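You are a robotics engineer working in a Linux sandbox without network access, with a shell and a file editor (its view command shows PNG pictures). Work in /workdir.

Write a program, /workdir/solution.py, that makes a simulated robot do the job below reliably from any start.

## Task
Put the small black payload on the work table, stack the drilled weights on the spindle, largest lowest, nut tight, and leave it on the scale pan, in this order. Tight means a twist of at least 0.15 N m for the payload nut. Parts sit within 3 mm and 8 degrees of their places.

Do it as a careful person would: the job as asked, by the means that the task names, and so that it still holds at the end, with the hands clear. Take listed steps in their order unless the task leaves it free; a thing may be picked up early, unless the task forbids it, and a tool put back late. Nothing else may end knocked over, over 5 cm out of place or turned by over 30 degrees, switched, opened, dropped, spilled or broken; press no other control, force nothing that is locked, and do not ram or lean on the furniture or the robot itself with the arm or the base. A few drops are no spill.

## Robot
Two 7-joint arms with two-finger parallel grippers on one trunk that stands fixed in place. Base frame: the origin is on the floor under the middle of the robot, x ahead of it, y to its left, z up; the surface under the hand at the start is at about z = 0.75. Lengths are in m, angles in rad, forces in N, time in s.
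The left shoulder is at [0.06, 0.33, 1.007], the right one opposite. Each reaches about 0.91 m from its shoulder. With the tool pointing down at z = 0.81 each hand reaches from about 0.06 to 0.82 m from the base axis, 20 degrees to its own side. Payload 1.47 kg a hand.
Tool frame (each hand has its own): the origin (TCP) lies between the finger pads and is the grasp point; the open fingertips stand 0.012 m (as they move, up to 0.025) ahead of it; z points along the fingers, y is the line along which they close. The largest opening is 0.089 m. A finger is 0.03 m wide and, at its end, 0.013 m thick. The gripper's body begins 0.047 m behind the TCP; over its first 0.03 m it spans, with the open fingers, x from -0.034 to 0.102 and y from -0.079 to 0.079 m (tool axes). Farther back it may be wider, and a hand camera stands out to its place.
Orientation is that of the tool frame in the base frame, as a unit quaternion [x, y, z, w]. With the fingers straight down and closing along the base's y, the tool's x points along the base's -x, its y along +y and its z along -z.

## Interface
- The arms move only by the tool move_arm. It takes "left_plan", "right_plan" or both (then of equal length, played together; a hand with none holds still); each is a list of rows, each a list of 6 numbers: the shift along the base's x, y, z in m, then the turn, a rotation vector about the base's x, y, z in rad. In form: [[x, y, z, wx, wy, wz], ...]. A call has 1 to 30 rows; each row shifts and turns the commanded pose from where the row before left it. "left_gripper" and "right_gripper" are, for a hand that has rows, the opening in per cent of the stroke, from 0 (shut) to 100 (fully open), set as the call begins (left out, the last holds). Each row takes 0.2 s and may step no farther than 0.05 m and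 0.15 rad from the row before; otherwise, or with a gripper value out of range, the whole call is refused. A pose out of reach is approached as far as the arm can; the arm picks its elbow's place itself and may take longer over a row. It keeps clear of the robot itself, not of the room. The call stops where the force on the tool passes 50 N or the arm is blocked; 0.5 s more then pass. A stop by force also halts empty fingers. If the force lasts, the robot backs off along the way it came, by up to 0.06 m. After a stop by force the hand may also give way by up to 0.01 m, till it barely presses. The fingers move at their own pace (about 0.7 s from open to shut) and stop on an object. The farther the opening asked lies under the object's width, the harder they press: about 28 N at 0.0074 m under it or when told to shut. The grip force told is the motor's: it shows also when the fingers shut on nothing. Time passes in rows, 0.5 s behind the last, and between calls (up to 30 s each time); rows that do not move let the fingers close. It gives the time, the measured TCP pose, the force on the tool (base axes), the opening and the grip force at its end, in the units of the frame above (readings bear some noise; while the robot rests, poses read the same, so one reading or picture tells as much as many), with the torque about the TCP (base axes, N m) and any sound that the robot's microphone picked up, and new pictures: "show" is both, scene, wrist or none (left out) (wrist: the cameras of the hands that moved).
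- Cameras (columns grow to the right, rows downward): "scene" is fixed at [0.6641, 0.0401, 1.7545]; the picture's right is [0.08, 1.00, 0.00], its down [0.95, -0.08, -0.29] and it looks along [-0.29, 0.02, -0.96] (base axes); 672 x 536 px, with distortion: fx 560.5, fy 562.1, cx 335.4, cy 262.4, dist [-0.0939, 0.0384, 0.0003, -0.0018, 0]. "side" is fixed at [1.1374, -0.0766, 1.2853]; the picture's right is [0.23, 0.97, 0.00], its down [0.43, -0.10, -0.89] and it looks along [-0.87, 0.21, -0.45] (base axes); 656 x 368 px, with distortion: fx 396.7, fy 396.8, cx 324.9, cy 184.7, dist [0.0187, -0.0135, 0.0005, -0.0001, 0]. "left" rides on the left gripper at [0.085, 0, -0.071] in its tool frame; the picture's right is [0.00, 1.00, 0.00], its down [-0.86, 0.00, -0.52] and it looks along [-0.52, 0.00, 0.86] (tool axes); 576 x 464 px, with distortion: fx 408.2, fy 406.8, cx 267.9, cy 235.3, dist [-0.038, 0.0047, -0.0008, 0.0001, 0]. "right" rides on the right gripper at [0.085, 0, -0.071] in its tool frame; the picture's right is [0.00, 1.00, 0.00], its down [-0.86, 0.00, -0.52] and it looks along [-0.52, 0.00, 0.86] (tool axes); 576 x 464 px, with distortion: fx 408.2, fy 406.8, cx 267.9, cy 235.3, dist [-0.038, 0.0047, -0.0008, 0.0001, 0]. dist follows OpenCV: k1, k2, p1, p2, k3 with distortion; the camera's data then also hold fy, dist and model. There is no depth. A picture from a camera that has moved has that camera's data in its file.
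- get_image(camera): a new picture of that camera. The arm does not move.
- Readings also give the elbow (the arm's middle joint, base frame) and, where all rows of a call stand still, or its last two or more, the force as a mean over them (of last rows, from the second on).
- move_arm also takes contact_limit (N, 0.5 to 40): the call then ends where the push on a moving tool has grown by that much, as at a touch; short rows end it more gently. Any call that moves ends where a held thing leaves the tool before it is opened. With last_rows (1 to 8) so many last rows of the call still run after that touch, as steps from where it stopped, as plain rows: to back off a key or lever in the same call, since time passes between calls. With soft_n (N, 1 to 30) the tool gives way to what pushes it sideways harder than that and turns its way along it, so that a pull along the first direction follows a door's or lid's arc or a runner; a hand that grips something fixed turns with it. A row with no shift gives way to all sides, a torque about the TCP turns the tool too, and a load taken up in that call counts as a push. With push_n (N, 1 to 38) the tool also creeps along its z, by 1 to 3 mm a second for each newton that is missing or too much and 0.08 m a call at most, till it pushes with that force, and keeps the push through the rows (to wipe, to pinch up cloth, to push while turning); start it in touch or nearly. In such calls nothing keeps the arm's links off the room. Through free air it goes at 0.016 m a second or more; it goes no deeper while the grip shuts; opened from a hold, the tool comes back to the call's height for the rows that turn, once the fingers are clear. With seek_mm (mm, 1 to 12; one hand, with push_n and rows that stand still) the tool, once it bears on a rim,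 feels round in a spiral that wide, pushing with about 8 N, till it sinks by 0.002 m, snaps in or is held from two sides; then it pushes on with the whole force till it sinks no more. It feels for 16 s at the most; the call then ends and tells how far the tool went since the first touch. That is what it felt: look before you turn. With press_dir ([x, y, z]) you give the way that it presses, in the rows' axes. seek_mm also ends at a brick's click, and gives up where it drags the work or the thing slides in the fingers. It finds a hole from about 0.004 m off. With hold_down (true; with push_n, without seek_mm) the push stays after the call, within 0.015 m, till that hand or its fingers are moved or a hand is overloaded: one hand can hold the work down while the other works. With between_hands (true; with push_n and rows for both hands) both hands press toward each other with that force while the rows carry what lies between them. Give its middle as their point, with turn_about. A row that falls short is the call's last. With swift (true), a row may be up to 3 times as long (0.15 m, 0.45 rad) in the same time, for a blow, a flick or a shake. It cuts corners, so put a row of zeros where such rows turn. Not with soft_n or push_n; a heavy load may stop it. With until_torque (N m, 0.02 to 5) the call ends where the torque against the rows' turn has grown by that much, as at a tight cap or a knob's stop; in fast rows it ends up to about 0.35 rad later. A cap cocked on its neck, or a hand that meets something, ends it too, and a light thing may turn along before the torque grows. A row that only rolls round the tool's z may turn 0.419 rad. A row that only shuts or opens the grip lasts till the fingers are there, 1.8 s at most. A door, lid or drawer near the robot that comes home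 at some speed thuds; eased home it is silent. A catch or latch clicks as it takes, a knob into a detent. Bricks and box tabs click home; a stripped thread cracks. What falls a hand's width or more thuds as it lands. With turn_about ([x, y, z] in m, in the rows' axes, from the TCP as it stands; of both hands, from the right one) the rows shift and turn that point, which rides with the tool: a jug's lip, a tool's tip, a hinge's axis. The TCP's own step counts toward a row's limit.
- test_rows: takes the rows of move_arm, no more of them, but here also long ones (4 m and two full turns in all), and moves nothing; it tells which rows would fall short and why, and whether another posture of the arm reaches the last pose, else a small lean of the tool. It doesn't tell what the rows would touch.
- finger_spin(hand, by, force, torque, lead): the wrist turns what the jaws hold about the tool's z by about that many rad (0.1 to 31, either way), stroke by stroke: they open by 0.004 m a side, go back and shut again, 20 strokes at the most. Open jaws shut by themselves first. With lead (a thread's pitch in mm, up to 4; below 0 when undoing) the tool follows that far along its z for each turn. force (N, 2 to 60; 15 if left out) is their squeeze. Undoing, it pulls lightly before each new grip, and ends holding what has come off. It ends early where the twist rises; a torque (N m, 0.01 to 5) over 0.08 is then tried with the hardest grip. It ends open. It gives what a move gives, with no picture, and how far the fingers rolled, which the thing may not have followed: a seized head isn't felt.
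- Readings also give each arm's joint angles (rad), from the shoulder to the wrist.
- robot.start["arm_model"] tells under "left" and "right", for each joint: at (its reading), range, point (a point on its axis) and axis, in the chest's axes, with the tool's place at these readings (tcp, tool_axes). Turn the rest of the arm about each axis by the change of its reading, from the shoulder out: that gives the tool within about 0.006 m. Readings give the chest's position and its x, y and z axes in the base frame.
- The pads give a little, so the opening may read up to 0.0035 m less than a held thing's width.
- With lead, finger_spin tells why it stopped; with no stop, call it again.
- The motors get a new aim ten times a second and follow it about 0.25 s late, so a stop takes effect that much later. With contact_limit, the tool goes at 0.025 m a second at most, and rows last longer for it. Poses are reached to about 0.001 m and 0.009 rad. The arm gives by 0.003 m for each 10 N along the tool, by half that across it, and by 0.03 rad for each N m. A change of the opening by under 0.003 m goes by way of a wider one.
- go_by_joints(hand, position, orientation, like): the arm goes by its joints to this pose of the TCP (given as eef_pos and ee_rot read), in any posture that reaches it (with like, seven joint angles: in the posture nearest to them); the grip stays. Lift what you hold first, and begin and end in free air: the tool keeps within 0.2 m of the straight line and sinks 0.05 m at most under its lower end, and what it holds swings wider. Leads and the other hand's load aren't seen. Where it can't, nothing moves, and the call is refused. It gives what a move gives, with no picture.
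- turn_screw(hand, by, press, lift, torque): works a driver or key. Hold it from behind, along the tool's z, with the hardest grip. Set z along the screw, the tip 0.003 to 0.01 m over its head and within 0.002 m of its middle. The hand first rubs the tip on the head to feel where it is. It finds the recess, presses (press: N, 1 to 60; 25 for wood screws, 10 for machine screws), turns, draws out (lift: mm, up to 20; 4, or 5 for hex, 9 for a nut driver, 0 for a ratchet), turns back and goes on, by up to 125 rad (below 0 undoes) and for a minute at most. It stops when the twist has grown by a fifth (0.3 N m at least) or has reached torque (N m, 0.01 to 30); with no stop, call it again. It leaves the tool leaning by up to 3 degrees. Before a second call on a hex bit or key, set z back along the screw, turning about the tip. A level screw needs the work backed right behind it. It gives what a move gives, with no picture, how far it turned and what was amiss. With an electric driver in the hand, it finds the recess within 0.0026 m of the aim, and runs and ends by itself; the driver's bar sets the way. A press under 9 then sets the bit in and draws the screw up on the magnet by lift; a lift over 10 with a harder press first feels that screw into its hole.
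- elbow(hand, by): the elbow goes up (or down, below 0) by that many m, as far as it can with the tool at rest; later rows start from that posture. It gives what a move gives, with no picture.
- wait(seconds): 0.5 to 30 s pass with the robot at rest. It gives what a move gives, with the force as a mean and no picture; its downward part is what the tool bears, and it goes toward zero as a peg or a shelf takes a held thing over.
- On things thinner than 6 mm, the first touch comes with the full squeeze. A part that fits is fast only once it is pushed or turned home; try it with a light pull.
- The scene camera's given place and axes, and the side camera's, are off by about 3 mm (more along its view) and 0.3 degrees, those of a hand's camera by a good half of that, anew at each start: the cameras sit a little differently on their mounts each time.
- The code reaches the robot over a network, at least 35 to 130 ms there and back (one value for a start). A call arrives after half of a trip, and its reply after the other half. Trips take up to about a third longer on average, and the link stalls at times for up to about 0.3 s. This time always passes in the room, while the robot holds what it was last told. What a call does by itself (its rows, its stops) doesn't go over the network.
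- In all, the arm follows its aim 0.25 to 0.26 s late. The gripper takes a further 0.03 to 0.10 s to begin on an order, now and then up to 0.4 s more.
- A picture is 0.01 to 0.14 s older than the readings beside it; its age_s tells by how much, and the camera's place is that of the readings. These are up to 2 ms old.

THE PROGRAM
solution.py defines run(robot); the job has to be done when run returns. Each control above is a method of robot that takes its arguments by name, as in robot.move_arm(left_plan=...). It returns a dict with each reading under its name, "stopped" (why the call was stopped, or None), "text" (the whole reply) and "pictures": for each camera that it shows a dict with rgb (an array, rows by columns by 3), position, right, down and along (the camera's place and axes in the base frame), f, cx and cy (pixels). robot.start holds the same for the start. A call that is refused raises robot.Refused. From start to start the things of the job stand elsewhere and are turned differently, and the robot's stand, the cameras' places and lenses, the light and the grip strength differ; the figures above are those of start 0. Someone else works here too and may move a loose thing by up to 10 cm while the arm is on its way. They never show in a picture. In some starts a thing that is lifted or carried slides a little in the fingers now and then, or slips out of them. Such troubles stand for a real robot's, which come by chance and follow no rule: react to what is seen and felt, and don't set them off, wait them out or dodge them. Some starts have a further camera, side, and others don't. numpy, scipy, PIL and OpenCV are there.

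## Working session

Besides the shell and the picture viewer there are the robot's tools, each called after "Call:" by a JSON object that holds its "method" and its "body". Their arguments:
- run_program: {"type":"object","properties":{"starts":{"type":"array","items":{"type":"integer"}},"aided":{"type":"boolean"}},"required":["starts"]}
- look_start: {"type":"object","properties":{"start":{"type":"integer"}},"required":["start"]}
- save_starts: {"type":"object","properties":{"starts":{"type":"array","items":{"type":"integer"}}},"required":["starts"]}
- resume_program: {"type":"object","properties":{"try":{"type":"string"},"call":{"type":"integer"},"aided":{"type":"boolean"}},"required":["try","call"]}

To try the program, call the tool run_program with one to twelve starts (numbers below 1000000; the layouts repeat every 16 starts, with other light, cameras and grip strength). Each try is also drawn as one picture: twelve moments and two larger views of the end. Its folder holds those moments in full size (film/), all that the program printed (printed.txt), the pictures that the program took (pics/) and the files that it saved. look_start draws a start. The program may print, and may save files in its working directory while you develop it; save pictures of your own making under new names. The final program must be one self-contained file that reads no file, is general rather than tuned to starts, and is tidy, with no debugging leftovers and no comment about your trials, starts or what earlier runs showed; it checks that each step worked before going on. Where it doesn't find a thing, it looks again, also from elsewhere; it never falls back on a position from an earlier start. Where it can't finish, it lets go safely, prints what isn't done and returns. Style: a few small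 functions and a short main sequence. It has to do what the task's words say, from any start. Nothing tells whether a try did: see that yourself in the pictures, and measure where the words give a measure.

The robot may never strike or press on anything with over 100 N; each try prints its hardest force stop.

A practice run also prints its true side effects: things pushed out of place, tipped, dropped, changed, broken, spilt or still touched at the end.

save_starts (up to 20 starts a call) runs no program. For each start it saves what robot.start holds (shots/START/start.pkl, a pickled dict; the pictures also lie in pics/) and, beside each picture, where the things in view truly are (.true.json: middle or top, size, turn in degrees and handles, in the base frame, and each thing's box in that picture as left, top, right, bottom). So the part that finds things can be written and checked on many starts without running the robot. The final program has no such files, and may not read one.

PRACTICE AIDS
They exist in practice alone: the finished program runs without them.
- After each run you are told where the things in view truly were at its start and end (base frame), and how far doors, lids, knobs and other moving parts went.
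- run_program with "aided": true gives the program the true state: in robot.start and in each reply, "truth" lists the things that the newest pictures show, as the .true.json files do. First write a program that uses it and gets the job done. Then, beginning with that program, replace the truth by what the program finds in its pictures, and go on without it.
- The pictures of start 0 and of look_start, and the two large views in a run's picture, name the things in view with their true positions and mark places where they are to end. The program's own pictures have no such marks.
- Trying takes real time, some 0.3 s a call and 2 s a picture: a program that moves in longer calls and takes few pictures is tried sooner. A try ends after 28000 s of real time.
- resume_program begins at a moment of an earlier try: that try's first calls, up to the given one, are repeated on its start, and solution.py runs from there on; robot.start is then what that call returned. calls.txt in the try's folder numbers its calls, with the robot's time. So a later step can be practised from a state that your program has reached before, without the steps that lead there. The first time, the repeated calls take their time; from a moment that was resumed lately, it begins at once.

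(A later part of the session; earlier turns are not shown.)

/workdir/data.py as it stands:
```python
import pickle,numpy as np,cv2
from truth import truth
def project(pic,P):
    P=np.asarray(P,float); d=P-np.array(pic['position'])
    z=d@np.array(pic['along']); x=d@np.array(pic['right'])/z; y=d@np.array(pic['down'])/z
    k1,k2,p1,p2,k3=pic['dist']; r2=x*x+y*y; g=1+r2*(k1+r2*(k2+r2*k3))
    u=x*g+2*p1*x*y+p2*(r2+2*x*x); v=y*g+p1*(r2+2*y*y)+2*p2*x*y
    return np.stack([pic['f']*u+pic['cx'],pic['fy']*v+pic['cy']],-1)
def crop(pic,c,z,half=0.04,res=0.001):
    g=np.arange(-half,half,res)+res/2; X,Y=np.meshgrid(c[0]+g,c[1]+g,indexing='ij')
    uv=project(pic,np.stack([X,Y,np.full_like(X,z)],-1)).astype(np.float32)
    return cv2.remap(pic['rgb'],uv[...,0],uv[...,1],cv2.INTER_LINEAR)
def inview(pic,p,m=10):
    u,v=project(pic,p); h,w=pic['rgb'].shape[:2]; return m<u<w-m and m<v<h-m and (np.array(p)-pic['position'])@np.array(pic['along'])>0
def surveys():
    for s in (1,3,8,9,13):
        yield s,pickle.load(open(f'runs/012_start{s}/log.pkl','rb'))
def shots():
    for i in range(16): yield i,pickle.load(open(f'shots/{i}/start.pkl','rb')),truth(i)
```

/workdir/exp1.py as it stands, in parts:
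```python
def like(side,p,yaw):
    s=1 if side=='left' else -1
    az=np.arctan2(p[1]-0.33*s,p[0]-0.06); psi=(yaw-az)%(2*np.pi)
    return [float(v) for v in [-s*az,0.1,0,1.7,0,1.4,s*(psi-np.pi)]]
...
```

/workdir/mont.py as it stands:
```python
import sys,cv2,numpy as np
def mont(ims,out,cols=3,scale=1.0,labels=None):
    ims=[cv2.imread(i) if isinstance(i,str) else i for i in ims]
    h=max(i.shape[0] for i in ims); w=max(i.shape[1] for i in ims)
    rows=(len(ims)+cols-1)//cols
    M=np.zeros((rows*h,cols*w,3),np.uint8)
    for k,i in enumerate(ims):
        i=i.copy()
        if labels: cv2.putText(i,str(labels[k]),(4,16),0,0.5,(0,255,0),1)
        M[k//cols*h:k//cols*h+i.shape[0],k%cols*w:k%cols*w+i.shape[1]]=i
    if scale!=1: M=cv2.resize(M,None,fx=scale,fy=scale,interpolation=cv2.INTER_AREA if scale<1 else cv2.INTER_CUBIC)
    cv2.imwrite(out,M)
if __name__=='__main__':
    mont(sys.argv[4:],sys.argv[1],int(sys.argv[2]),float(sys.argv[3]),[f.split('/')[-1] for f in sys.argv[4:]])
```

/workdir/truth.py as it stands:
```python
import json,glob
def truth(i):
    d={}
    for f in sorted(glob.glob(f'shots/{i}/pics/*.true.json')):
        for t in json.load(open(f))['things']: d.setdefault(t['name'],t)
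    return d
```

Call:
{"method": "run_program", "body": {"starts": [2,4,6,7,10,12], "aided": true}}

```text
start 2: the program ran to its end; ended at 31 s after 21 calls; force stops 0; side effects: none; picture: runs/014_start2/film.png
truly, at the start (base frame, m): small black payload middle [0.59, 0.218, 0.875], turned 12.0 degrees; scale pan top [0.594, 0.223, 0.857], turned 4.0 degrees; payload spindle middle [0.553, -0.05, 0.785], turned -127.0 degrees; large drilled weight middle [0.452, -0.011, 0.76], turned -137.0 degrees; medium drilled weight middle [0.721, 0.062, 0.758], turned -130.0 degrees; small drilled weight middle [0.727, -0.103, 0.756], turned -105.0 degrees; payload nut middle [0.381, -0.034, 0.757], turned -44.0 degrees; two kilo iron weight middle [0.48, 0.209, 0.879], turned 40.0 degrees; steel scale pan middle [0.538, 0.219, 0.851], turned 4.0 degrees; scale power switch middle [0.423, 0.175, 0.805], turned to 12.0 degrees (shut -12.0, open 12.0); bench scale middle [0.54, 0.193, 0.802], turned 4.0 degrees; zero key middle [0.591, 0.092, 0.821], slid to -0.0 (shut 0.0, open 0.001); one kilo iron weight middle [0.4, -0.186, 0.773], turned 4.0 degrees; tare key middle [0.609, 0.093, 0.821], slid to -0.0 (shut 0.0, open 0.001); pieces key middle [0.587, 0.077, 0.809], slid to -0.0 (shut 0.0, open 0.001); unit key middle [0.627, 0.094, 0.821], slid to -0.0 (shut 0.0, open 0.001)
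truly, at the end (base frame, m): small black payload middle [0.59, 0.218, 0.875], turned 12.0 degrees; scale pan top [0.594, 0.223, 0.857], turned 4.0 degrees; payload spindle middle [0.553, -0.05, 0.785], turned -127.0 degrees; large drilled weight middle [0.452, -0.011, 0.76], turned -137.0 degrees; medium drilled weight middle [0.721, 0.062, 0.758], turned -130.0 degrees; small drilled weight middle [0.727, -0.103, 0.756], turned -105.0 degrees; payload nut middle [0.381, -0.034, 0.757], turned -44.0 degrees; zero key middle [0.591, 0.092, 0.821], slid to -0.0 (shut 0.0, open 0.001); pieces key middle [0.587, 0.077, 0.809], slid to -0.0 (shut 0.0, open 0.001); two kilo iron weight middle [0.48, 0.209, 0.879], turned 40.0 degrees; tare key middle [0.609, 0.093, 0.821], slid to -0.0 (shut 0.0, open 0.001); memory plus key middle [0.605, 0.078, 0.809], slid to -0.0 (shut 0.0, open 0.001); scale power switch middle [0.423, 0.175, 0.805], turned to 12.0 degrees (shut -12.0, open 12.0); unit key middle [0.627, 0.094, 0.821], slid to -0.0 (shut 0.0, open 0.001); cal key middle [0.623, 0.079, 0.809], slid to -0.0 (shut 0.0, open 0.001); steel scale pan middle [0.538, 0.219, 0.851], turned 4.0 degrees
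truly, parts that move: scale power switch turns from -12 (shut) to 12 (open) degrees: 12 at the start, 12 to 12 on the way, 12 at the end; zero key slides from 0 (shut) to 1 (open) mm: -0 at the start, -0 to -0 on the way, -0 at the end; tare key slides from 0 (shut) to 1 (open) mm: -0 at the start, -0 to -0 on the way, -0 at the end; pieces key slides from 0 (shut) to 1 (open) mm: -0 at the start, -0 to -0 on the way, -0 at the end; unit key slides from 0 (shut) to 1 (open) mm: -0 at the start, -0 to -0 on the way, -0 at the end; memory plus key slides from 0 (shut) to 1 (open) mm: -0 at the start, -0 to -0 on the way, -0 at the end; cal key slides from 0 (shut) to 1 (open) mm: -0 at the start, -0 to -0 on the way, -0 at the end
l dt 4.1 err [ 0.2 -0.2  0. ] [ 0.2 -0.1  0.1  1.7  0.   0.1 -0. ] None []
lar grip [ 0.7  0.3 16.3  0.  45.9] 27.4 None
   3 21.4 [-0.5 -0.4 -1.2  0.   0. ] None

start 4: the program ran to its end; ended at 75 s after 55 calls; force stops 0; side effects: none; picture: runs/014_start4/film.png
truly, at the start (base frame, m): small black payload middle [0.477, 0.238, 0.875], turned 2.0 degrees; work table top [0.657, -0.15, 0.75], turned 0.0 degrees; scale pan top [0.481, 0.242, 0.857], turned -6.0 degrees; payload spindle middle [0.281, -0.001, 0.785], turned -74.0 degrees; large drilled weight middle [0.538, 0.013, 0.76], turned 116.0 degrees; medium drilled weight middle [0.243, 0.083, 0.758], turned -30.0 degrees; small drilled weight middle [0.464, -0.004, 0.756], turned -114.0 degrees; payload nut middle [0.643, 0.036, 0.757], turned -6.0 degrees; two kilo iron weight middle [0.366, 0.249, 0.879], turned 29.0 degrees; steel scale pan middle [0.425, 0.248, 0.851], turned -6.0 degrees; scale power switch middle [0.304, 0.225, 0.805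], turned to 12.0 degrees (shut -12.0, open 12.0); five hundred gram iron weight middle [0.396, -0.128, 0.769], turned -6.0 degrees; zero key middle [0.455, 0.114, 0.821], slid to -0.0 (shut 0.0, open 0.001); pieces key middle [0.448, 0.099, 0.809], slid to -0.0 (shut 0.0, open 0.001); tare key middle [0.473, 0.112, 0.821], slid to -0.0 (shut 0.0, open 0.001); memory plus key middle [0.466, 0.097, 0.809], slid to -0.0 (shut 0.0, open 0.001)
truly, at the end (base frame, m): small black payload middle [0.477, 0.238, 0.875], turned 2.0 degrees; work table top [0.657, -0.15, 0.75], turned 0.0 degrees; scale pan top [0.481, 0.242, 0.857], turned -6.0 degrees; payload spindle middle [0.281, -0.001, 0.785], turned -74.0 degrees; large drilled weight middle [0.539, 0.013, 0.76], turned 116.0 degrees; medium drilled weight middle [0.243, 0.083, 0.758], turned -30.0 degrees; small drilled weight middle [0.464, -0.003, 0.756], turned -114.0 degrees; payload nut middle [0.643, 0.036, 0.757], turned -6.0 degrees; tare key middle [0.473, 0.112, 0.821], slid to -0.0 (shut 0.0, open 0.001); unit key middle [0.491, 0.11, 0.821], slid to -0.0 (shut 0.0, open 0.001); zero key middle [0.455, 0.114, 0.821], slid to -0.0 (shut 0.0, open 0.001); cal key middle [0.484, 0.096, 0.809], slid to -0.0 (shut 0.0, open 0.001); memory plus key middle [0.466, 0.097, 0.809], slid to -0.0 (shut 0.0, open 0.001); pieces key middle [0.448, 0.099, 0.809], slid to -0.0 (shut 0.0, open 0.001); hundred gram iron weight middle [0.468, -0.106, 0.764], turned -12.0 degrees; five hundred gram iron weight middle [0.396, -0.128, 0.769], turned -6.0 degrees
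truly, parts that move: scale power switch turns from -12 (shut) to 12 (open) degrees: 12 at the start, 12 to 12 on the way, 12 at the end; zero key slides from 0 (shut) to 1 (open) mm: -0 at the start, -0 to -0 on the way, -0 at the end; pieces key slides from 0 (shut) to 1 (open) mm: -0 at the start, -0 to -0 on the way, -0 at the end; tare key slides from 0 (shut) to 1 (open) mm: -0 at the start, -0 to -0 on the way, -0 at the end; memory plus key slides from 0 (shut) to 1 (open) mm: -0 at the start, -0 to -0 on the way, -0 at the end; unit key slides from 0 (shut) to 1 (open) mm: -0 at the start, -0 to -0 on the way, -0 at the end; cal key slides from 0 (shut) to 1 (open) mm: -0 at the start, -0 to -0 on the way, -0 at the end
l dt 3.8 err [0.4 0.1 0.6] [ 0.2 -0.1  0.1  1.7  0.   0.1 -0. ] None []
lar grip [ 0.7 -0.1 14.4  0.  45.8] 27.6 None
med grip [-0.   0.3 18.8  0.  34.1] 28.3 None
sma grip [-1.3 -0.1 19.9  0.  27.2] 27.9 None

start 6: the program ran to its end; ended at 48 s after 38 calls; force stops 0; side effects: none; picture: runs/014_start6/film.png
truly, at the start (base frame, m): small black payload middle [0.555, 0.187, 0.875], turned 14.0 degrees; work table top [0.707, -0.2, 0.75], turned 0.0 degrees; scale pan top [0.559, 0.191, 0.857], turned 6.0 degrees; payload spindle middle [0.486, -0.041, 0.785], turned -158.0 degrees; large drilled weight middle [0.383, -0.067, 0.76], turned 19.0 degrees; medium drilled weight middle [0.675, 0.019, 0.758], turned 76.0 degrees; small drilled weight middle [0.3, -0.064, 0.756], turned -168.0 degrees; payload nut middle [0.557, -0.056, 0.757], turned 70.0 degrees; two kilo iron weight middle [0.445, 0.174, 0.879], turned 42.0 degrees; steel scale pan middle [0.503, 0.186, 0.851], turned 6.0 degrees; scale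 power switch middle [0.389, 0.138, 0.805], turned to 12.0 degrees (shut -12.0, open 12.0); one kilo iron weight middle [0.35, -0.186, 0.773], turned 4.0 degrees; five hundred gram iron weight middle [0.446, -0.178, 0.769], turned -6.0 degrees; bench scale middle [0.506, 0.159, 0.802], turned 6.0 degrees; wooden weight tray middle [0.44, -0.185, 0.758], turned 0.0 degrees; hundred gram iron weight middle [0.518, -0.156, 0.764], turned -12.0 degrees
truly, at the end (base frame, m): small black payload middle [0.555, 0.187, 0.875], turned 14.0 degrees; work table top [0.707, -0.2, 0.75], turned 0.0 degrees; scale pan top [0.559, 0.191, 0.857], turned 6.0 degrees; payload spindle middle [0.486, -0.041, 0.785], turned -158.0 degrees; large drilled weight middle [0.383, -0.068, 0.76], turned 19.0 degrees; medium drilled weight middle [0.675, 0.019, 0.758], turned 76.0 degrees; small drilled weight middle [0.301, -0.062, 0.756], turned -168.0 degrees; payload nut middle [0.557, -0.056, 0.757], turned 70.0 degrees; one kilo iron weight middle [0.35, -0.186, 0.773], turned 4.0 degrees; scale power switch middle [0.389, 0.138, 0.805], turned to 12.0 degrees (shut -12.0, open 12.0); five hundred gram iron weight middle [0.446, -0.178, 0.769], turned -6.0 degrees; two kilo iron weight middle [0.445, 0.174, 0.879], turned 42.0 degrees; wooden weight tray middle [0.44, -0.185, 0.758], turned 0.0 degrees; hundred gram iron weight middle [0.518, -0.156, 0.764], turned -12.0 degrees; pieces key middle [0.557, 0.045, 0.809], slid to -0.0 (shut 0.0, open 0.001); zero key middle [0.56, 0.06, 0.821], slid to -0.0 (shut 0.0, open 0.001)
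truly, parts that move: scale power switch turns from -12 (shut) to 12 (open) degrees: 12 at the start, 12 to 12 on the way, 12 at the end; zero key slides from 0 (shut) to 1 (open) mm: -0 at the start, -0 to -0 on the way, -0 at the end; tare key slides from 0 (shut) to 1 (open) mm: -0 at the start, -0 to -0 on the way, -0 at the end; pieces key slides from 0 (shut) to 1 (open) mm: -0 at the start, -0 to -0 on the way, -0 at the end
l dt 3.3 err [-0.1 -0.4 -0.2] [-0.9 -0.2  1.2  1.7  0.6  0.1 -0.4] None []
lar grip [-0.2 -0.3 15.   0.  46.1] 21.7 None
   3 20.7 [ 0.2 -0.2 -1.1  0.   0. ] None
sma grip [-2.1  0.1 21.2  0.  27.2] 22.4 None

start 7: the program ran to its end; ended at 32 s after 21 calls; force stops 0; side effects: none; picture: runs/014_start7/film.png
truly, at the start (base frame, m): small black payload middle [0.54, 0.173, 0.875], turned 8.0 degrees; work table top [0.707, -0.2, 0.75], turned 0.0 degrees; scale pan top [0.544, 0.177, 0.857], turned 0.0 degrees; payload spindle middle [0.298, -0.07, 0.785], turned -159.0 degrees; large drilled weight middle [0.313, 0.016, 0.76], turned 124.0 degrees; medium drilled weight middle [0.293, 0.119, 0.758], turned -103.0 degrees; small drilled weight middle [0.684, 0.15, 0.756], turned -129.0 degrees; payload nut middle [0.483, -0.037, 0.757], turned -160.0 degrees; two kilo iron weight middle [0.429, 0.171, 0.879], turned 36.0 degrees; steel scale pan middle [0.488, 0.177, 0.851], turned 0.0 degrees; scale power switch middle [0.37, 0.141, 0.805], turned to 12.0 degrees (shut -12.0, open 12.0); bench scale middle [0.488, 0.151, 0.802], turned 0.0 degrees; zero key middle [0.532, 0.047, 0.821], slid to -0.0 (shut 0.0, open 0.001); pieces key middle [0.527, 0.032, 0.809], slid to -0.0 (shut 0.0, open 0.001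); tare key middle [0.55, 0.047, 0.821], slid to -0.0 (shut 0.0, open 0.001); one kilo iron weight middle [0.35, -0.186, 0.773], turned 4.0 degrees
truly, at the end (base frame, m): small black payload middle [0.54, 0.173, 0.875], turned 8.0 degrees; work table top [0.707, -0.2, 0.75], turned 0.0 degrees; scale pan top [0.544, 0.177, 0.857], turned 0.0 degrees; payload spindle middle [0.298, -0.07, 0.785], turned -159.0 degrees; large drilled weight middle [0.314, 0.017, 0.76], turned 124.0 degrees; medium drilled weight middle [0.293, 0.119, 0.758], turned -103.0 degrees; small drilled weight middle [0.684, 0.15, 0.756], turned -129.0 degrees; payload nut middle [0.483, -0.037, 0.757], turned -160.0 degrees; two kilo iron weight middle [0.429, 0.171, 0.879], turned 36.0 degrees; scale power switch middle [0.37, 0.141, 0.805], turned to 12.0 degrees (shut -12.0, open 12.0); steel scale pan middle [0.488, 0.177, 0.851], turned 0.0 degrees; zero key middle [0.532, 0.047, 0.821], slid to -0.0 (shut 0.0, open 0.001); pieces key middle [0.527, 0.032, 0.809], slid to -0.0 (shut 0.0, open 0.001); tare key middle [0.55, 0.047, 0.821], slid to -0.0 (shut 0.0, open 0.001); bench scale middle [0.488, 0.151, 0.802], turned 0.0 degrees; memory plus key middle [0.545, 0.032, 0.809], slid to -0.0 (shut 0.0, open 0.001)
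truly, parts that move: scale power switch turns from -12 (shut) to 12 (open) degrees: 12 at the start, 12 to 12 on the way, 12 at the end; zero key slides from 0 (shut) to 1 (open) mm: -0 at the start, -0 to -0 on the way, -0 at the end; pieces key slides from 0 (shut) to 1 (open) mm: -0 at the start, -0 to -0 on the way, -0 at the end; tare key slides from 0 (shut) to 1 (open) mm: -0 at the start, -0 to -0 on the way, -0 at the end; memory plus key slides from 0 (shut) to 1 (open) mm: -0 at the start, -0 to -0 on the way, -0 at the end
l dt 1.7 err [-195.8  155.9 -195. ] [ 0.4 -0.3 -0.2  1.8 -0.1  1.5 -2.6] stopped (left hand): the arm was blocked (forearm on something outside); the commanded pose is now the measured one ['the left forearm leant on something, up to 23 N']
lar grip [-1.3  0.  14.7  0.  46. ] 27.7 None

start 10: the program ran to its end; ended at 40 s after 31 calls; force stops 0; side effects: none; picture: runs/014_start10/film.png
truly, at the start (base frame, m): small black payload middle [0.59, 0.223, 0.875], turned 8.0 degrees; work table top [0.757, -0.15, 0.75], turned 0.0 degrees; scale pan top [0.594, 0.227, 0.857], turned 0.0 degrees; payload spindle middle [0.369, 0.135, 0.785], turned 54.0 degrees; large drilled weight middle [0.444, 0.007, 0.76], turned 113.0 degrees; medium drilled weight middle [0.595, -0.008, 0.758], turned 21.0 degrees; small drilled weight middle [0.695, 0.142, 0.756], turned 91.0 degrees; payload nut middle [0.365, -0.014, 0.757], turned -174.0 degrees; two kilo iron weight middle [0.479, 0.221, 0.879], turned 36.0 degrees; one kilo iron weight middle [0.4, -0.136, 0.773], turned 4.0 degrees; scale power switch middle [0.42, 0.191, 0.805], turned to 12.0 degrees (shut -12.0, open 12.0); steel scale pan middle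 [0.538, 0.227, 0.851], turned 0.0 degrees; lid middle [0.37, -0.485, 0.96], turned -55.0 degrees; five hundred gram iron weight middle [0.496, -0.128, 0.769], turned -6.0 degrees; wooden weight tray middle [0.49, -0.135, 0.758], turned 0.0 degrees; steel weighing bowl middle [0.4, -0.3, 0.774], turned 0.0 degrees
truly, at the end (base frame, m): small black payload middle [0.59, 0.223, 0.875], turned 8.0 degrees; work table top [0.757, -0.15, 0.75], turned 0.0 degrees; scale pan top [0.594, 0.227, 0.857], turned 0.0 degrees; payload spindle middle [0.369, 0.135, 0.785], turned 54.0 degrees; large drilled weight middle [0.47, -0.002, 0.76], turned 112.0 degrees; medium drilled weight middle [0.595, -0.009, 0.758], turned 21.0 degrees; small drilled weight middle [0.695, 0.142, 0.756], turned 91.0 degrees; payload nut middle [0.365, -0.014, 0.757], turned -174.0 degrees; tare key middle [0.6, 0.097, 0.821], slid to -0.0 (shut 0.0, open 0.001); zero key middle [0.582, 0.097, 0.821], slid to -0.0 (shut 0.0, open 0.001); unit key middle [0.618, 0.097, 0.821], slid to -0.0 (shut 0.0, open 0.001); memory plus key middle [0.595, 0.082, 0.809], slid to -0.0 (shut 0.0, open 0.001); pieces key middle [0.577, 0.082, 0.809], slid to -0.0 (shut 0.0, open 0.001); cal key middle [0.613, 0.082, 0.809], slid to -0.0 (shut 0.0, open 0.001); hundred gram iron weight middle [0.568, -0.106, 0.764], turned -12.0 degrees; fifty gram iron weight middle [0.612, -0.128, 0.762], turned 20.0 degrees
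truly, parts that move: scale power switch turns from -12 (shut) to 12 (open) degrees: 12 at the start, 12 to 12 on the way, 12 at the end; zero key slides from 0 (shut) to 1 (open) mm: -0 at the start, -0 to -0 on the way, -0 at the end; pieces key slides from 0 (shut) to 1 (open) mm: -0 at the start, -0 to -0 on the way, -0 at the end; tare key slides from 0 (shut) to 1 (open) mm: -0 at the start, -0 to -0 on the way, -0 at the end; memory plus key slides from 0 (shut) to 1 (open) mm: -0 at the start, -0 to -0 on the way, -0 at the end; unit key slides from 0 (shut) to 1 (open) mm: -0 at the start, -0 to -0 on the way, -0 at the end; cal key slides from 0 (shut) to 1 (open) mm: -0 at the start, -0 to -0 on the way, -0 at the end
l dt 1.8 err [-282.8  126.9 -163.6] [ 0.7 -0.6 -0.2  1.9 -0.2  1.6 -2.2] stopped (left hand): the arm was blocked (forearm on something outside); the commanded pose is now the measured one ['the left forearm leant on something, up to 14 N']
lar grip [ 17.5 -19.9  35.5   0.    0. ] 22.6 None
   0 15.2 [ 2.4  0.4 15.8  0.   0. ] stopped in row 2 (right hand): the held thing left the tool; the commanded pose is now the measured one
med grip [ 1.  -0.3 17.9  0.  33.8] 27.7 None

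start 12: the program ran to its end; ended at 52 s after 38 calls; force stops 0; side effects: none; picture: runs/014_start12/film.png
truly, at the start (base frame, m): small black payload middle [0.508, 0.263, 0.875], turned 7.0 degrees; work table top [0.657, -0.15, 0.75], turned 0.0 degrees; scale pan top [0.511, 0.267, 0.857], turned -1.0 degrees; payload spindle middle [0.27, 0.14, 0.785], turned -157.0 degrees; large drilled weight middle [0.463, 0.019, 0.76], turned 59.0 degrees; medium drilled weight middle [0.681, 0.003, 0.758], turned -166.0 degrees; small drilled weight middle [0.281, -0.03, 0.756], turned -173.0 degrees; payload nut middle [0.592, 0.011, 0.757], turned 19.0 degrees; two kilo iron weight middle [0.396, 0.263, 0.879], turned 35.0 degrees; steel scale pan middle [0.455, 0.268, 0.851], turned -1.0 degrees; scale power switch middle [0.337, 0.234, 0.805], turned to 12.0 degrees (shut -12.0, open 12.0); zero key middle [0.497, 0.136, 0.821], slid to -0.0 (shut 0.0, open 0.001); bench scale middle [0.455, 0.242, 0.802], turned -1.0 degrees; tare key middle [0.515, 0.136, 0.821], slid to -0.0 (shut 0.0, open 0.001); pieces key middle [0.491, 0.122, 0.809], slid to -0.0 (shut 0.0, open 0.001); unit key middle [0.533, 0.136, 0.821], slid to -0.0 (shut 0.0, open 0.001)
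truly, at the end (base frame, m): small black payload middle [0.508, 0.263, 0.875], turned 7.0 degrees; work table top [0.657, -0.15, 0.75], turned 0.0 degrees; scale pan top [0.511, 0.267, 0.857], turned -1.0 degrees; payload spindle middle [0.27, 0.14, 0.785], turned -157.0 degrees; large drilled weight middle [0.463, 0.02, 0.76], turned 60.0 degrees; medium drilled weight middle [0.681, 0.003, 0.758], turned -166.0 degrees; small drilled weight middle [0.28, -0.03, 0.756], turned -173.0 degrees; payload nut middle [0.592, 0.011, 0.757], turned 19.0 degrees; one kilo iron weight middle [0.3, -0.136, 0.773], turned 4.0 degrees; five hundred gram iron weight middle [0.396, -0.128, 0.769], turned -6.0 degrees; wooden weight tray middle [0.39, -0.135, 0.758], turned 0.0 degrees; hundred gram iron weight middle [0.468, -0.106, 0.764], turned -12.0 degrees; pieces key middle [0.491, 0.122, 0.809], slid to -0.0 (shut 0.0, open 0.001); two hundred gram iron weight middle [0.468, -0.16, 0.766], turned 10.0 degrees; zero key middle [0.497, 0.136, 0.821], slid to -0.0 (shut 0.0, open 0.001); scale power switch middle [0.337, 0.234, 0.805], turned to 12.0 degrees (shut -12.0, open 12.0)
truly, parts that move: scale power switch turns from -12 (shut) to 12 (open) degrees: 12 at the start, 12 to 12 on the way, 12 at the end; zero key slides from 0 (shut) to 1 (open) mm: -0 at the start, -0 to -0 on the way, -0 at the end; tare key slides from 0 (shut) to 1 (open) mm: -0 at the start, -0 to -0 on the way, -0 at the end; pieces key slides from 0 (shut) to 1 (open) mm: -0 at the start, -0 to -0 on the way, -0 at the end; unit key slides from 0 (shut) to 1 (open) mm: -0 at the start, -0 to -0 on the way, -0 at the end; memory plus key slides from 0 (shut) to 1 (open) mm: -0 at the start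, -0 to -0 on the way, -0 at the end; cal key slides from 0 (shut) to 1 (open) mm: -0 at the start, -0 to -0 on the way, -0 at the end
l dt 3.8 err [-0.2  0.2  0.1] [ 0.3 -0.1  0.   1.7  0.   0.1  0. ] None []
lar grip [-0.8 -0.2 16.3  0.  46.2] 23.8 None
sma grip [-0.3  0.  20.6  0.  27.3] 24.2 None
```

```bash
cd /workdir && head -12 runs/014_start10/calls.txt | cut -c1-420; python3 -c "
from mont import mont
import glob
fs=sorted(glob.glob('runs/014_start10/pics/*right.png'))[1:5]; mont(fs,'viz/a.png',4,0.6,[f[-13:] for f in fs])"
```

```text
1 3.6 s go_by_joints
2 4.7 s wait
3 6.5 s go_by_joints
4 6.5 s get_image
5 9.4 s go_by_joints
6 10.7 s move_arm
7 11.5 s move_arm
8 12.7 s move_arm
9 14.1 s move_arm
10 15.2 s move_arm
11 16.2 s move_arm
12 17.2 s move_arm
```

View /workdir/viz/a.png

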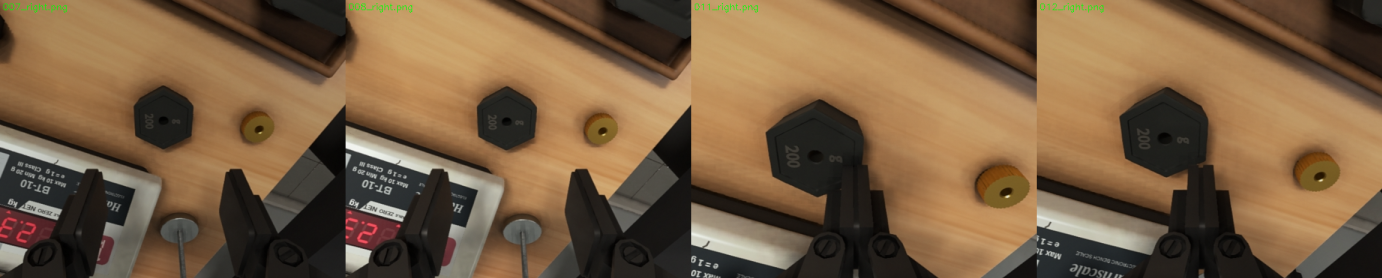

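```bash
cd /workdir
mkdir -p src && cat > src/vision.py <<'E'
from collections import namedtuple

import cv2
import numpy as np
from scipy import ndimage
from scipy.optimize import least_squares
from scipy.spatial.transform import Rotation

TABLE, PAN = 0.75, 0.857
ROD_RADIUS, ROD_LENGTH = 0.003, 0.07

# radius is half the width across flats; mark is what shows in the middle of the top
Part = namedtuple("Part", "name colour radius height hexagon mark")
LARGE = Part("large weight", "iron", 0.023, 0.021, True, "hole")
MEDIUM = Part("medium weight", "iron", 0.017, 0.017, True, "hole")
SMALL = Part("small weight", "iron", 0.0136, 0.013, True, "hole")
NUT = Part("nut", "brass", 0.013, 0.014, False, "hole")
SPINDLE = Part("spindle", "steel", 0.022, 0.009, False, None)
PAYLOAD = Part("payload", "iron", 0.023, 0.021, True, "screw")
BIG_WEIGHT = Part("weight on the pan", "iron", 0.056, 0.044, True, None)
Sighting = namedtuple("Sighting", "foot yaw score")


def unit(angle):
    return np.stack([np.cos(angle), np.sin(angle), np.zeros_like(angle)], -1)


def plane(xs, ys, z):
    return np.stack(np.broadcast_arrays(xs[:, None], ys[None, :], z), -1)


class View:
    """A picture with its camera, and its colours measured against the table's wood."""

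    def __init__(self, picture):
        self.lens = picture
        self.eye = np.array(picture["position"])
        self.axes = np.array([picture[k] for k in ("right", "down", "along")]).T
        rgb = cv2.GaussianBlur(picture["rgb"].astype(np.float32), (0, 0), 0.7) + 6
        light = rgb.mean(2)
        red, yellow = np.log(rgb[..., 0] / rgb[..., 1]), np.log(rgb[..., 1] / rgb[..., 2])
        woody = (red > 0.12) & (red < 0.55) & (yellow > 0.2) & (yellow < 0.75) & (light > 70)
        red0, yellow0, light0 = [np.median(c[woody]) if woody.any() else usual
                                 for c, usual in ((red, 0.3), (yellow, 0.4), (light, 150))]
        shade = light / np.float32(light0)
        tint = (red + yellow) / np.float32(red0 + yellow0)
        gold = yellow - red - np.float32(yellow0 - red0)
        self.layers = {
            "light": light,
            "iron": 1 - np.minimum(shade / 0.8, 1),
            "brass": np.clip(gold / 0.6, 0, 1),
            "steel": np.clip(1 - tint, 0, 1) * np.minimum(shade / 0.4, 1),
            "wood": np.float32((tint > 0.6) & (tint < 1.6) & (gold < 0.25) & (shade > 0.5)),
        }

    def project(self, points):
        local = (points - self.eye) @ self.axes
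        depth = np.maximum(local[..., 2], 1e-6)
        x, y = np.clip(local[..., 0] / depth, -1.2, 1.2), np.clip(local[..., 1] / depth, -1.2, 1.2)
        k1, k2, p1, p2, k3 = self.lens["dist"]
        r2 = x * x + y * y
        gain = 1 + r2 * (k1 + r2 * (k2 + r2 * k3))
        u = x * gain + 2 * p1 * x * y + p2 * (r2 + 2 * x * x)
        v = y * gain + 2 * p2 * x * y + p1 * (r2 + 2 * y * y)
        return self.lens["f"] * u + self.lens["cx"], self.lens["fy"] * v + self.lens["cy"]

    def sample(self, layer, points):
        u, v = self.project(points)
        return ndimage.map_coordinates(self.layers[layer], [v, u], order=1)

    def pixel_size(self, point):
        return np.linalg.norm(point - self.eye) / self.lens["f"]


def outline(view, part, foot, yaw):
    """Points of a standing part's silhouette, and their outward directions."""
    if part.hexagon:
        out = unit(np.repeat(yaw + np.radians(np.arange(30, 390, 60)), 12))
        along = np.tile(np.linspace(-0.45, 0.45, 12), 6)[:, None] * np.cross([0, 0, 1], out)
    else:
        out, along = unit(np.radians(np.arange(0, 360, 5.0))), 0
    points = foot + part.radius * (out + along)
    hidden_foot = (((view.eye - points) * out).sum(1) < 0) | (part is SPINDLE)
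    points[hidden_foot, 2] += part.height
    return points, out


def edge_offsets(view, layer, points, out, reach):
    """How far outward of each point the layer falls most steeply, and by how much."""
    step = view.pixel_size(points[0]) / 2
    offsets = np.arange(-int(reach / step) - 3, int(reach / step) + 4) * step
    profile = view.sample(layer, points[:, None] + offsets[:, None] * out[:, None])
    fall = profile[:, :-4] - profile[:, 4:]
    best, rows = fall[:, 1:-1].argmax(1) + 1, np.arange(len(fall))
    before, peak, after = (fall[rows, best + k] for k in (-1, 0, 1))
    vertex = np.clip((before - after) / np.minimum(before - 2 * peak + after, -1e-9) / 2, -1, 1)
    return offsets[best + 2] + vertex * step, peak


def fit_edges(view, layer, model, foot, yaw, reach, faint):
    """Move a model onto the picture's edges. Gives the pose, the share that fits, and the misfit in size."""
    foot, size = np.array(foot, float), view.pixel_size(foot)
    for span in (reach, reach / 2, reach / 4, 0):
        points, out = model(foot, yaw)
        found, strength = edge_offsets(view, layer, points, out, max(span, 2.5 * size))
        design = np.c_[out[:, :2], np.cross(points - foot, out)[:, 2], np.ones(len(out))]
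        trust = weight = np.clip(strength / faint - 1, 0, 1)
        for slack in np.geomspace(max(span, 2 * size), size, 5):
            normal = design.T @ (design * weight[:, None]) + np.diag([0.1, 0.1, 1e-5, 3])
            change = np.linalg.solve(normal, design.T @ (found * weight))
            weight = trust * np.exp(-((found - design @ change) / slack) ** 2)
        foot[:2] += change[:2]
        yaw += change[2]
    return Sighting(foot, yaw, weight.mean()), change[3]
E
cat > t_fit.py <<'E'
import sys; sys.path.insert(0,'src')
from vision import *
from data import surveys,shots,inview
np.set_printoptions(precision=2,suppress=True,linewidth=200)
names={'large drilled weight':LARGE,'medium drilled weight':MEDIUM,'small drilled weight':SMALL,'payload nut':NUT,'payload spindle':SPINDLE,'small black payload':PAYLOAD,'two kilo iron weight':BIG_WEIGHT}
rng=np.random.default_rng(0)
res={n:[] for n in names}
for s,d in surveys():
    for e in d['log']:
        v=View(e['pic'])
        for n,p in names.items():
            t=e['truth'].get(n)
            if not t or not inview(e['pic'],t['centre'],35): continue
            foot=np.array([*t['centre'][:2],t['foot_top_z'][0]]); yaw=np.radians(t['yaw'])
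            r=foot-v.eye; th=np.degrees(np.arctan2(np.hypot(*r[:2]),-r[2]))
            if th>40: continue
            g,grow=fit_edges(v,p.colour,lambda f,y:outline(v,p,f,y),foot+[*rng.normal(0,.001,2),0],yaw+rng.normal(0,.1),0.007,0.08)
            res[n].append([s,np.linalg.norm(r),th,*((g.foot-foot)[:2]*1000),np.degrees(g.yaw-yaw) if p.hexagon else 0,g.score,grow*1000])
for n in res:
    a=np.array(res[n]); print(n,len(a)); print(np.percentile(a[:,1:],[5,25,50,75,95],axis=0))
E
python3 t_fit.py
```

```text
large drilled weight 45
[[ 0.29 10.79 -2.82 -2.76 -0.95  0.46 -1.77]
 [ 0.32 17.04 -1.56 -1.16 -0.17  0.6  -1.55]
 [ 0.36 27.62 -0.17  0.2   0.3   0.66 -1.25]
 [ 0.53 31.58  1.29  1.74  0.62  0.76 -0.83]
 [ 1.1  38.1   2.9   3.67  1.46  0.83  0.  ]]
medium drilled weight 46
[[ 0.29  8.57 -2.7  -1.67 -1.16  0.58 -1.38]
 [ 0.34 17.56 -1.37 -0.4  -0.28  0.68 -1.14]
 [ 0.44 29.95 -0.01  0.01  0.48  0.8  -0.84]
 [ 0.58 34.55  0.93  1.3   0.98  0.86 -0.55]
 [ 1.09 39.05  4.2   2.94  2.24  0.92  0.16]]
small drilled weight 31
[[ 0.3   7.69 -3.48 -4.1  -1.87  0.58 -1.08]
 [ 0.33 13.64 -1.76 -1.05 -0.96  0.75 -0.78]
 [ 0.41 16.56 -1.08 -0.05 -0.78  0.8  -0.63]
 [ 0.58 28.7   0.01  2.37  0.02  0.87 -0.43]
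 [ 1.09 38.56  2.88  3.29  0.57  0.93  0.85]]
payload nut 22
[[ 0.31  7.16 -3.16 -3.12  0.    0.73 -1.27]
 [ 0.33 10.3  -0.82 -1.2   0.    0.77 -0.89]
 [ 0.42 15.65 -0.24 -0.64  0.    0.81 -0.6 ]
 [ 0.48 22.82  1.33  0.35  0.    0.88 -0.47]
 [ 1.14 24.88  3.45  3.64  0.    0.96  0.02]]
payload spindle 51
[[ 0.28 14.25 -2.41 -1.74  0.    0.86 -0.21]
 [ 0.28 17.17 -1.25 -0.59  0.    0.91 -0.08]
 [ 0.3  17.54 -0.04  0.32  0.    0.93  0.09]
 [ 0.51 20.78  1.03  1.8   0.    0.95  0.16]
 [ 1.09 36.84  3.34  2.43  0.    0.98  0.32]]
small black payload 15
[[ 0.23  4.2  -3.76 -3.34 -5.02  0.31 -0.18]
 [ 0.23 11.34 -0.74 -1.9  -1.16  0.4   0.28]
 [ 0.35 21.26  0.81 -0.   -0.85  0.44  0.49]
 [ 0.91 22.1   3.3   1.4   1.12  0.76  0.79]
 [ 1.06 29.69  5.83  2.74  2.71  0.82  1.12]]
two kilo iron weight 13
[[ 0.38  5.27 -4.54 -2.43 -3.08  0.18 -2.48]
 [ 0.44 14.75 -1.64 -0.38 -1.2   0.36 -0.54]
 [ 0.48 28.89  0.11  1.04 -0.78  0.41  0.14]
 [ 0.94 34.62  2.33  2.1   0.24  0.48  0.48]
 [ 1.11 37.7   3.94  3.48  1.88  0.54  1.34]]
```

```bash
cd /workdir && cat > t_taper.py <<'E'
import sys; sys.path.insert(0,'src')
from vision import *
from data import surveys,shots,inview
np.set_printoptions(precision=2,suppress=True,linewidth=200)
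names={'large drilled weight':LARGE,'medium drilled weight':MEDIUM,'small drilled weight':SMALL,'payload nut':NUT}
def ring(r,z):
    out=unit(np.radians(np.arange(0,360,10.)))
    return lambda f,y:(f+r*out+[0,0,z],out)
for n,p in names.items():
  A=[]
  for s,d in surveys():
    for e in d['log']:
        t=e['truth'].get(n)
        if not t or not inview(e['pic'],t['centre'],35): continue
        foot=np.array([*t['centre'][:2],t['foot_top_z'][0]]); yaw=np.radians(t['yaw'])
        v=View(e['pic']); r=foot-v.eye; th=np.degrees(np.arctan2(np.hypot(*r[:2]),-r[2]))
        if th>40 or np.linalg.norm(r)>0.37: continue
        g,grow=fit_edges(v,p.colour,lambda f,y:outline(v,p,f,y),foot,yaw,0.007,0.08)
        v.layers['dark']=-np.log(v.layers['light'])
        h,hg=fit_edges(v,'dark',ring(0.0037,p.height),g.foot,0,0.002,0.05)
        P,N=outline(v,p,h.foot,g.yaw); off,st=edge_offsets(v,p.colour,P,N,0.003); top=P[:,2]>0.755
        u=r[:2]/np.linalg.norm(r[:2]); c=N[:,:2]@u
        A.append([th,h.score,hg*1000,(h.foot-g.foot)[:2]@u*1000,np.median(off[top&(c>0.4)])*1000,np.median(off[~top&(c<-0.4)])*1000 if (~top&(c<-0.4)).any() else np.nan,np.median(off[abs(c)<0.4])*1000 if (abs(c)<0.4).any() else np.nan])
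  A=np.array(A); print(n,'th,holescore,holegrow,hole-outline(away),top off,bottom off,side off'); print(A[np.argsort(A[:,0])][::max(1,len(A)//7)])
E
python3 t_taper.py; python3 -c "
import cv2,numpy as np
from mont import mont
ims=[]
for f,(a,b) in (('040',(230,170)),('112',(230,170)),('152',(230,170)),('122',(110,170))):
    i=cv2.imread(f'runs/005_start0/pics/{f}_left.png')[a:a+195,b:b+195].astype(float)/255
    ims.append((i**0.5*255).astype(np.uint8))
mont(ims,'viz/a.png',4,2.2)"
```

```text
large drilled weight th,holescore,holegrow,hole-outline(away),top off,bottom off,side off
[[16.79  0.99 -0.16 -1.74  0.38 -2.14   nan]
 [17.04  0.99 -0.36 -1.89  0.39 -1.72   nan]
 [23.17  0.99 -0.18 -1.79  0.02 -3.01 -0.75]
 [29.55  0.99 -0.2  -2.06 -0.12 -3.29 -0.4 ]
 [31.2   0.99 -0.25 -2.05  0.17 -3.06   nan]
 [31.58  0.99 -0.21 -2.09  0.23 -3.08   nan]
 [32.95  0.96 -0.4  -2.74  0.56 -3.07 -0.13]
 [37.84  0.99 -0.63 -2.82  0.48 -3.35 -0.34]]
medium drilled weight th,holescore,holegrow,hole-outline(away),top off,bottom off,side off
[[16.64  0.99 -0.15 -1.49  0.22 -2.34 -0.15]
 [16.97  0.93 -0.19 -1.51  0.61 -2.04 -0.04]
 [17.14  0.99 -0.17 -1.2   0.26  1.56 -0.36]
 [29.36  0.96 -0.22 -2.34 -1.81 -2.46   nan]
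 [30.76  0.99 -0.24 -1.8   0.09 -2.67 -1.14]
 [32.06  0.98 -0.34 -1.58  0.52 -2.14  0.11]
 [34.13  0.97 -0.36 -1.76 -0.03 -2.71   nan]
 [34.74  0.98 -0.4  -1.95  0.57 -2.31   nan]
 [39.39  0.98 -0.24 -1.79 -0.04 -3.06 -0.71]
 [39.76  0.98 -0.12 -1.36 -0.13 -2.27   nan]]
small drilled weight th,holescore,holegrow,hole-outline(away),top off,bottom off,side off
[[ 5.29  0.96 -0.08  0.06  0.01 -0.01  0.17]
 [10.08  0.93 -0.36 -1.03  0.01 -1.9  -0.09]
 [10.43  0.85  0.2  -1.03  0.36 -1.51  0.18]
 [13.16  0.99 -0.   -0.45 -0.03  1.43   nan]
 [16.55  0.94  0.06 -1.22  0.38 -1.78 -0.14]
 [16.56  0.99 -0.09 -1.2   0.09 -1.88 -0.05]
 [21.56  0.98 -0.21 -1.32  0.23 -2.03 -0.14]
 [24.74  0.92  0.14 -1.75  0.83 -2.06  0.09]
 [27.53  0.94 -0.19 -1.43  0.44 -1.99  0.06]
 [29.87  0.98 -0.24 -1.35  0.14 -1.5  -0.68]
 [32.61  0.99 -0.44 -1.23 -0.06 -2.17 -0.57]]
payload nut th,holescore,holegrow,hole-outline(away),top off,bottom off,side off
[[10.13  0.98 -0.52 -0.55 -0.44 -1.23 -0.47]
 [10.26  0.91 -0.32 -0.48 -0.44 -1.25 -0.23]
 [10.3   0.98 -0.6  -0.29 -0.87 -1.37 -0.36]
 [10.31  0.98 -0.39 -0.37 -0.6  -1.29 -0.34]
 [10.5   0.96 -0.31 -0.58 -0.49 -1.28 -0.58]
 [22.36  0.94 -0.23 -1.49 -0.08 -2.56 -0.57]
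 [26.29  0.99 -0.13 -1.9   0.63 -2.54 -0.33]]
```

View /workdir/viz/a.png

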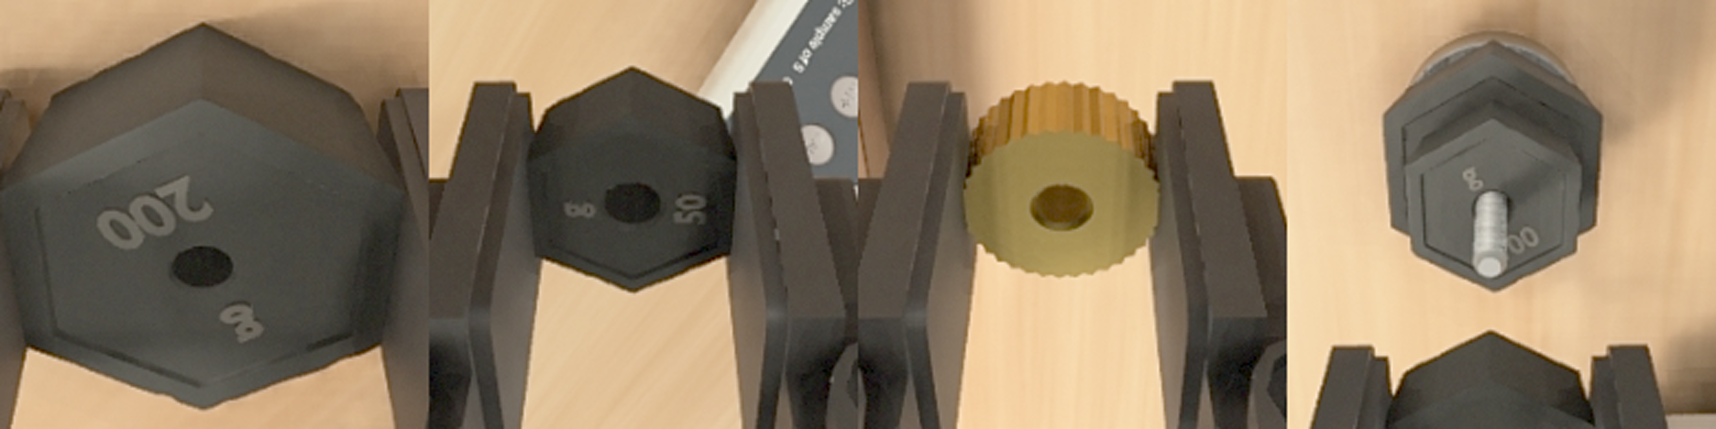

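```bash
cd /workdir && cat > t_taper2.py <<'E'
import sys,pickle; sys.path.insert(0,'src')
from vision import *
np.set_printoptions(precision=2,suppress=True,linewidth=200)
names={'large drilled weight':LARGE,'medium drilled weight':MEDIUM,'small drilled weight':SMALL}
def ring(r,z):
    out=unit(np.radians(np.arange(0,360,10.)))
    return lambda f,y:(f+r*out+[0,0,z],out)
for s in (2,4,6,7,10,12):
    log=pickle.load(open(f'runs/014_start{s}/log.pkl','rb')); rows={}
    for name,tag,pics,pos,R,o in log:
        p=names[name]
        if tag=='g': z0=pos[2]; bad=pos[2]>0.785
        if bad or not pics: continue
        v=View(pics['right']); foot=np.array([*o['centre'][:2],0.75+pos[2]-z0]); yaw=np.arctan2(R[1,0],R[0,0])
        v.layers['dark']=-np.log(v.layers['light'])
        h,hg=fit_edges(v,'dark',ring(0.0037,p.height),foot,0,0.004,0.05)
        P,N=outline(v,p,h.foot,yaw); off,st=edge_offsets(v,p.colour,P,N,0.005); c=N@R[:,0]; near=np.abs((P-h.foot)@R[:,1])<p.radius*0.7
        rows.setdefault(name,[]).append([h.score,hg*1000,*((h.foot-pos)@R[:,:2]*1000),np.median(off[near&(c<-0.5)])*1000,np.median(off[near&(c>0.5)])*1000,(np.array(o['centre'])-pos)@R[:,0]*1000])
    for n,a in rows.items(): a=np.array(a); print(s,n[:3],'score,grow,x,y,top,bottom,truex',a[1:].mean(0),'sd',a[1:].std(0)[2:6],'first',a[0,2:4])
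E
python3 t_taper2.py
```

```text
2 lar score,grow,x,y,top,bottom,truex [ 0.94 -0.2   1.92 -0.34  1.18 -4.8   0.44] sd [0.17 0.15 0.05 0.05] first [ 2.28 -0.35]
4 lar score,grow,x,y,top,bottom,truex [ 0.95 -0.02  1.88 -0.25  2.96 -2.71  0.54] sd [0.15 0.16 0.08 0.08] first [ 1.78 -0.39]
4 med score,grow,x,y,top,bottom,truex [ 0.95 -0.02  1.7  -0.22  2.21 -2.07  0.01] sd [0.16 0.06 0.04 0.04] first [ 1.71 -0.41]
4 sma score,grow,x,y,top,bottom,truex [ 0.62  0.2  -0.44 -0.35  2.   -1.53 -1.24] sd [0.4  0.23 0.58 0.26] first [ 0.15 -0.3 ]
6 lar score,grow,x,y,top,bottom,truex [ 0.93 -0.16 -0.32  0.7   1.72 -3.8  -0.29] sd [0.18 0.15 0.07 0.06] first [-0.37  0.86]
6 sma score,grow,x,y,top,bottom,truex [ 0.65  0.22 -2.    0.4   0.51 -2.22 -1.85] sd [0.25 0.17 0.16 0.15] first [-2.3   0.49]
7 lar score,grow,x,y,top,bottom,truex [ 0.94 -0.22 -1.05 -1.4   1.43 -4.55 -1.  ] sd [0.24 0.17 0.08 0.09] first [-0.68 -1.54]
10 med score,grow,x,y,top,bottom,truex [ 0.92 -0.29  3.97  1.26  0.45 -4.36  1.43] sd [0.24 0.15 0.05 0.08] first [3.74 1.  ]
12 lar score,grow,x,y,top,bottom,truex [ 0.88 -0.08  1.8  -1.42  0.76 -3.98 -0.38] sd [0.34 0.27 1.02 0.11] first [ 1.69 -1.04]
12 sma score,grow,x,y,top,bottom,truex [ 0.83  0.01  2.14 -1.47  0.91 -2.51 -0.3 ] sd [0.32 0.19 0.23 0.22] first [ 1.54 -1.43]
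```

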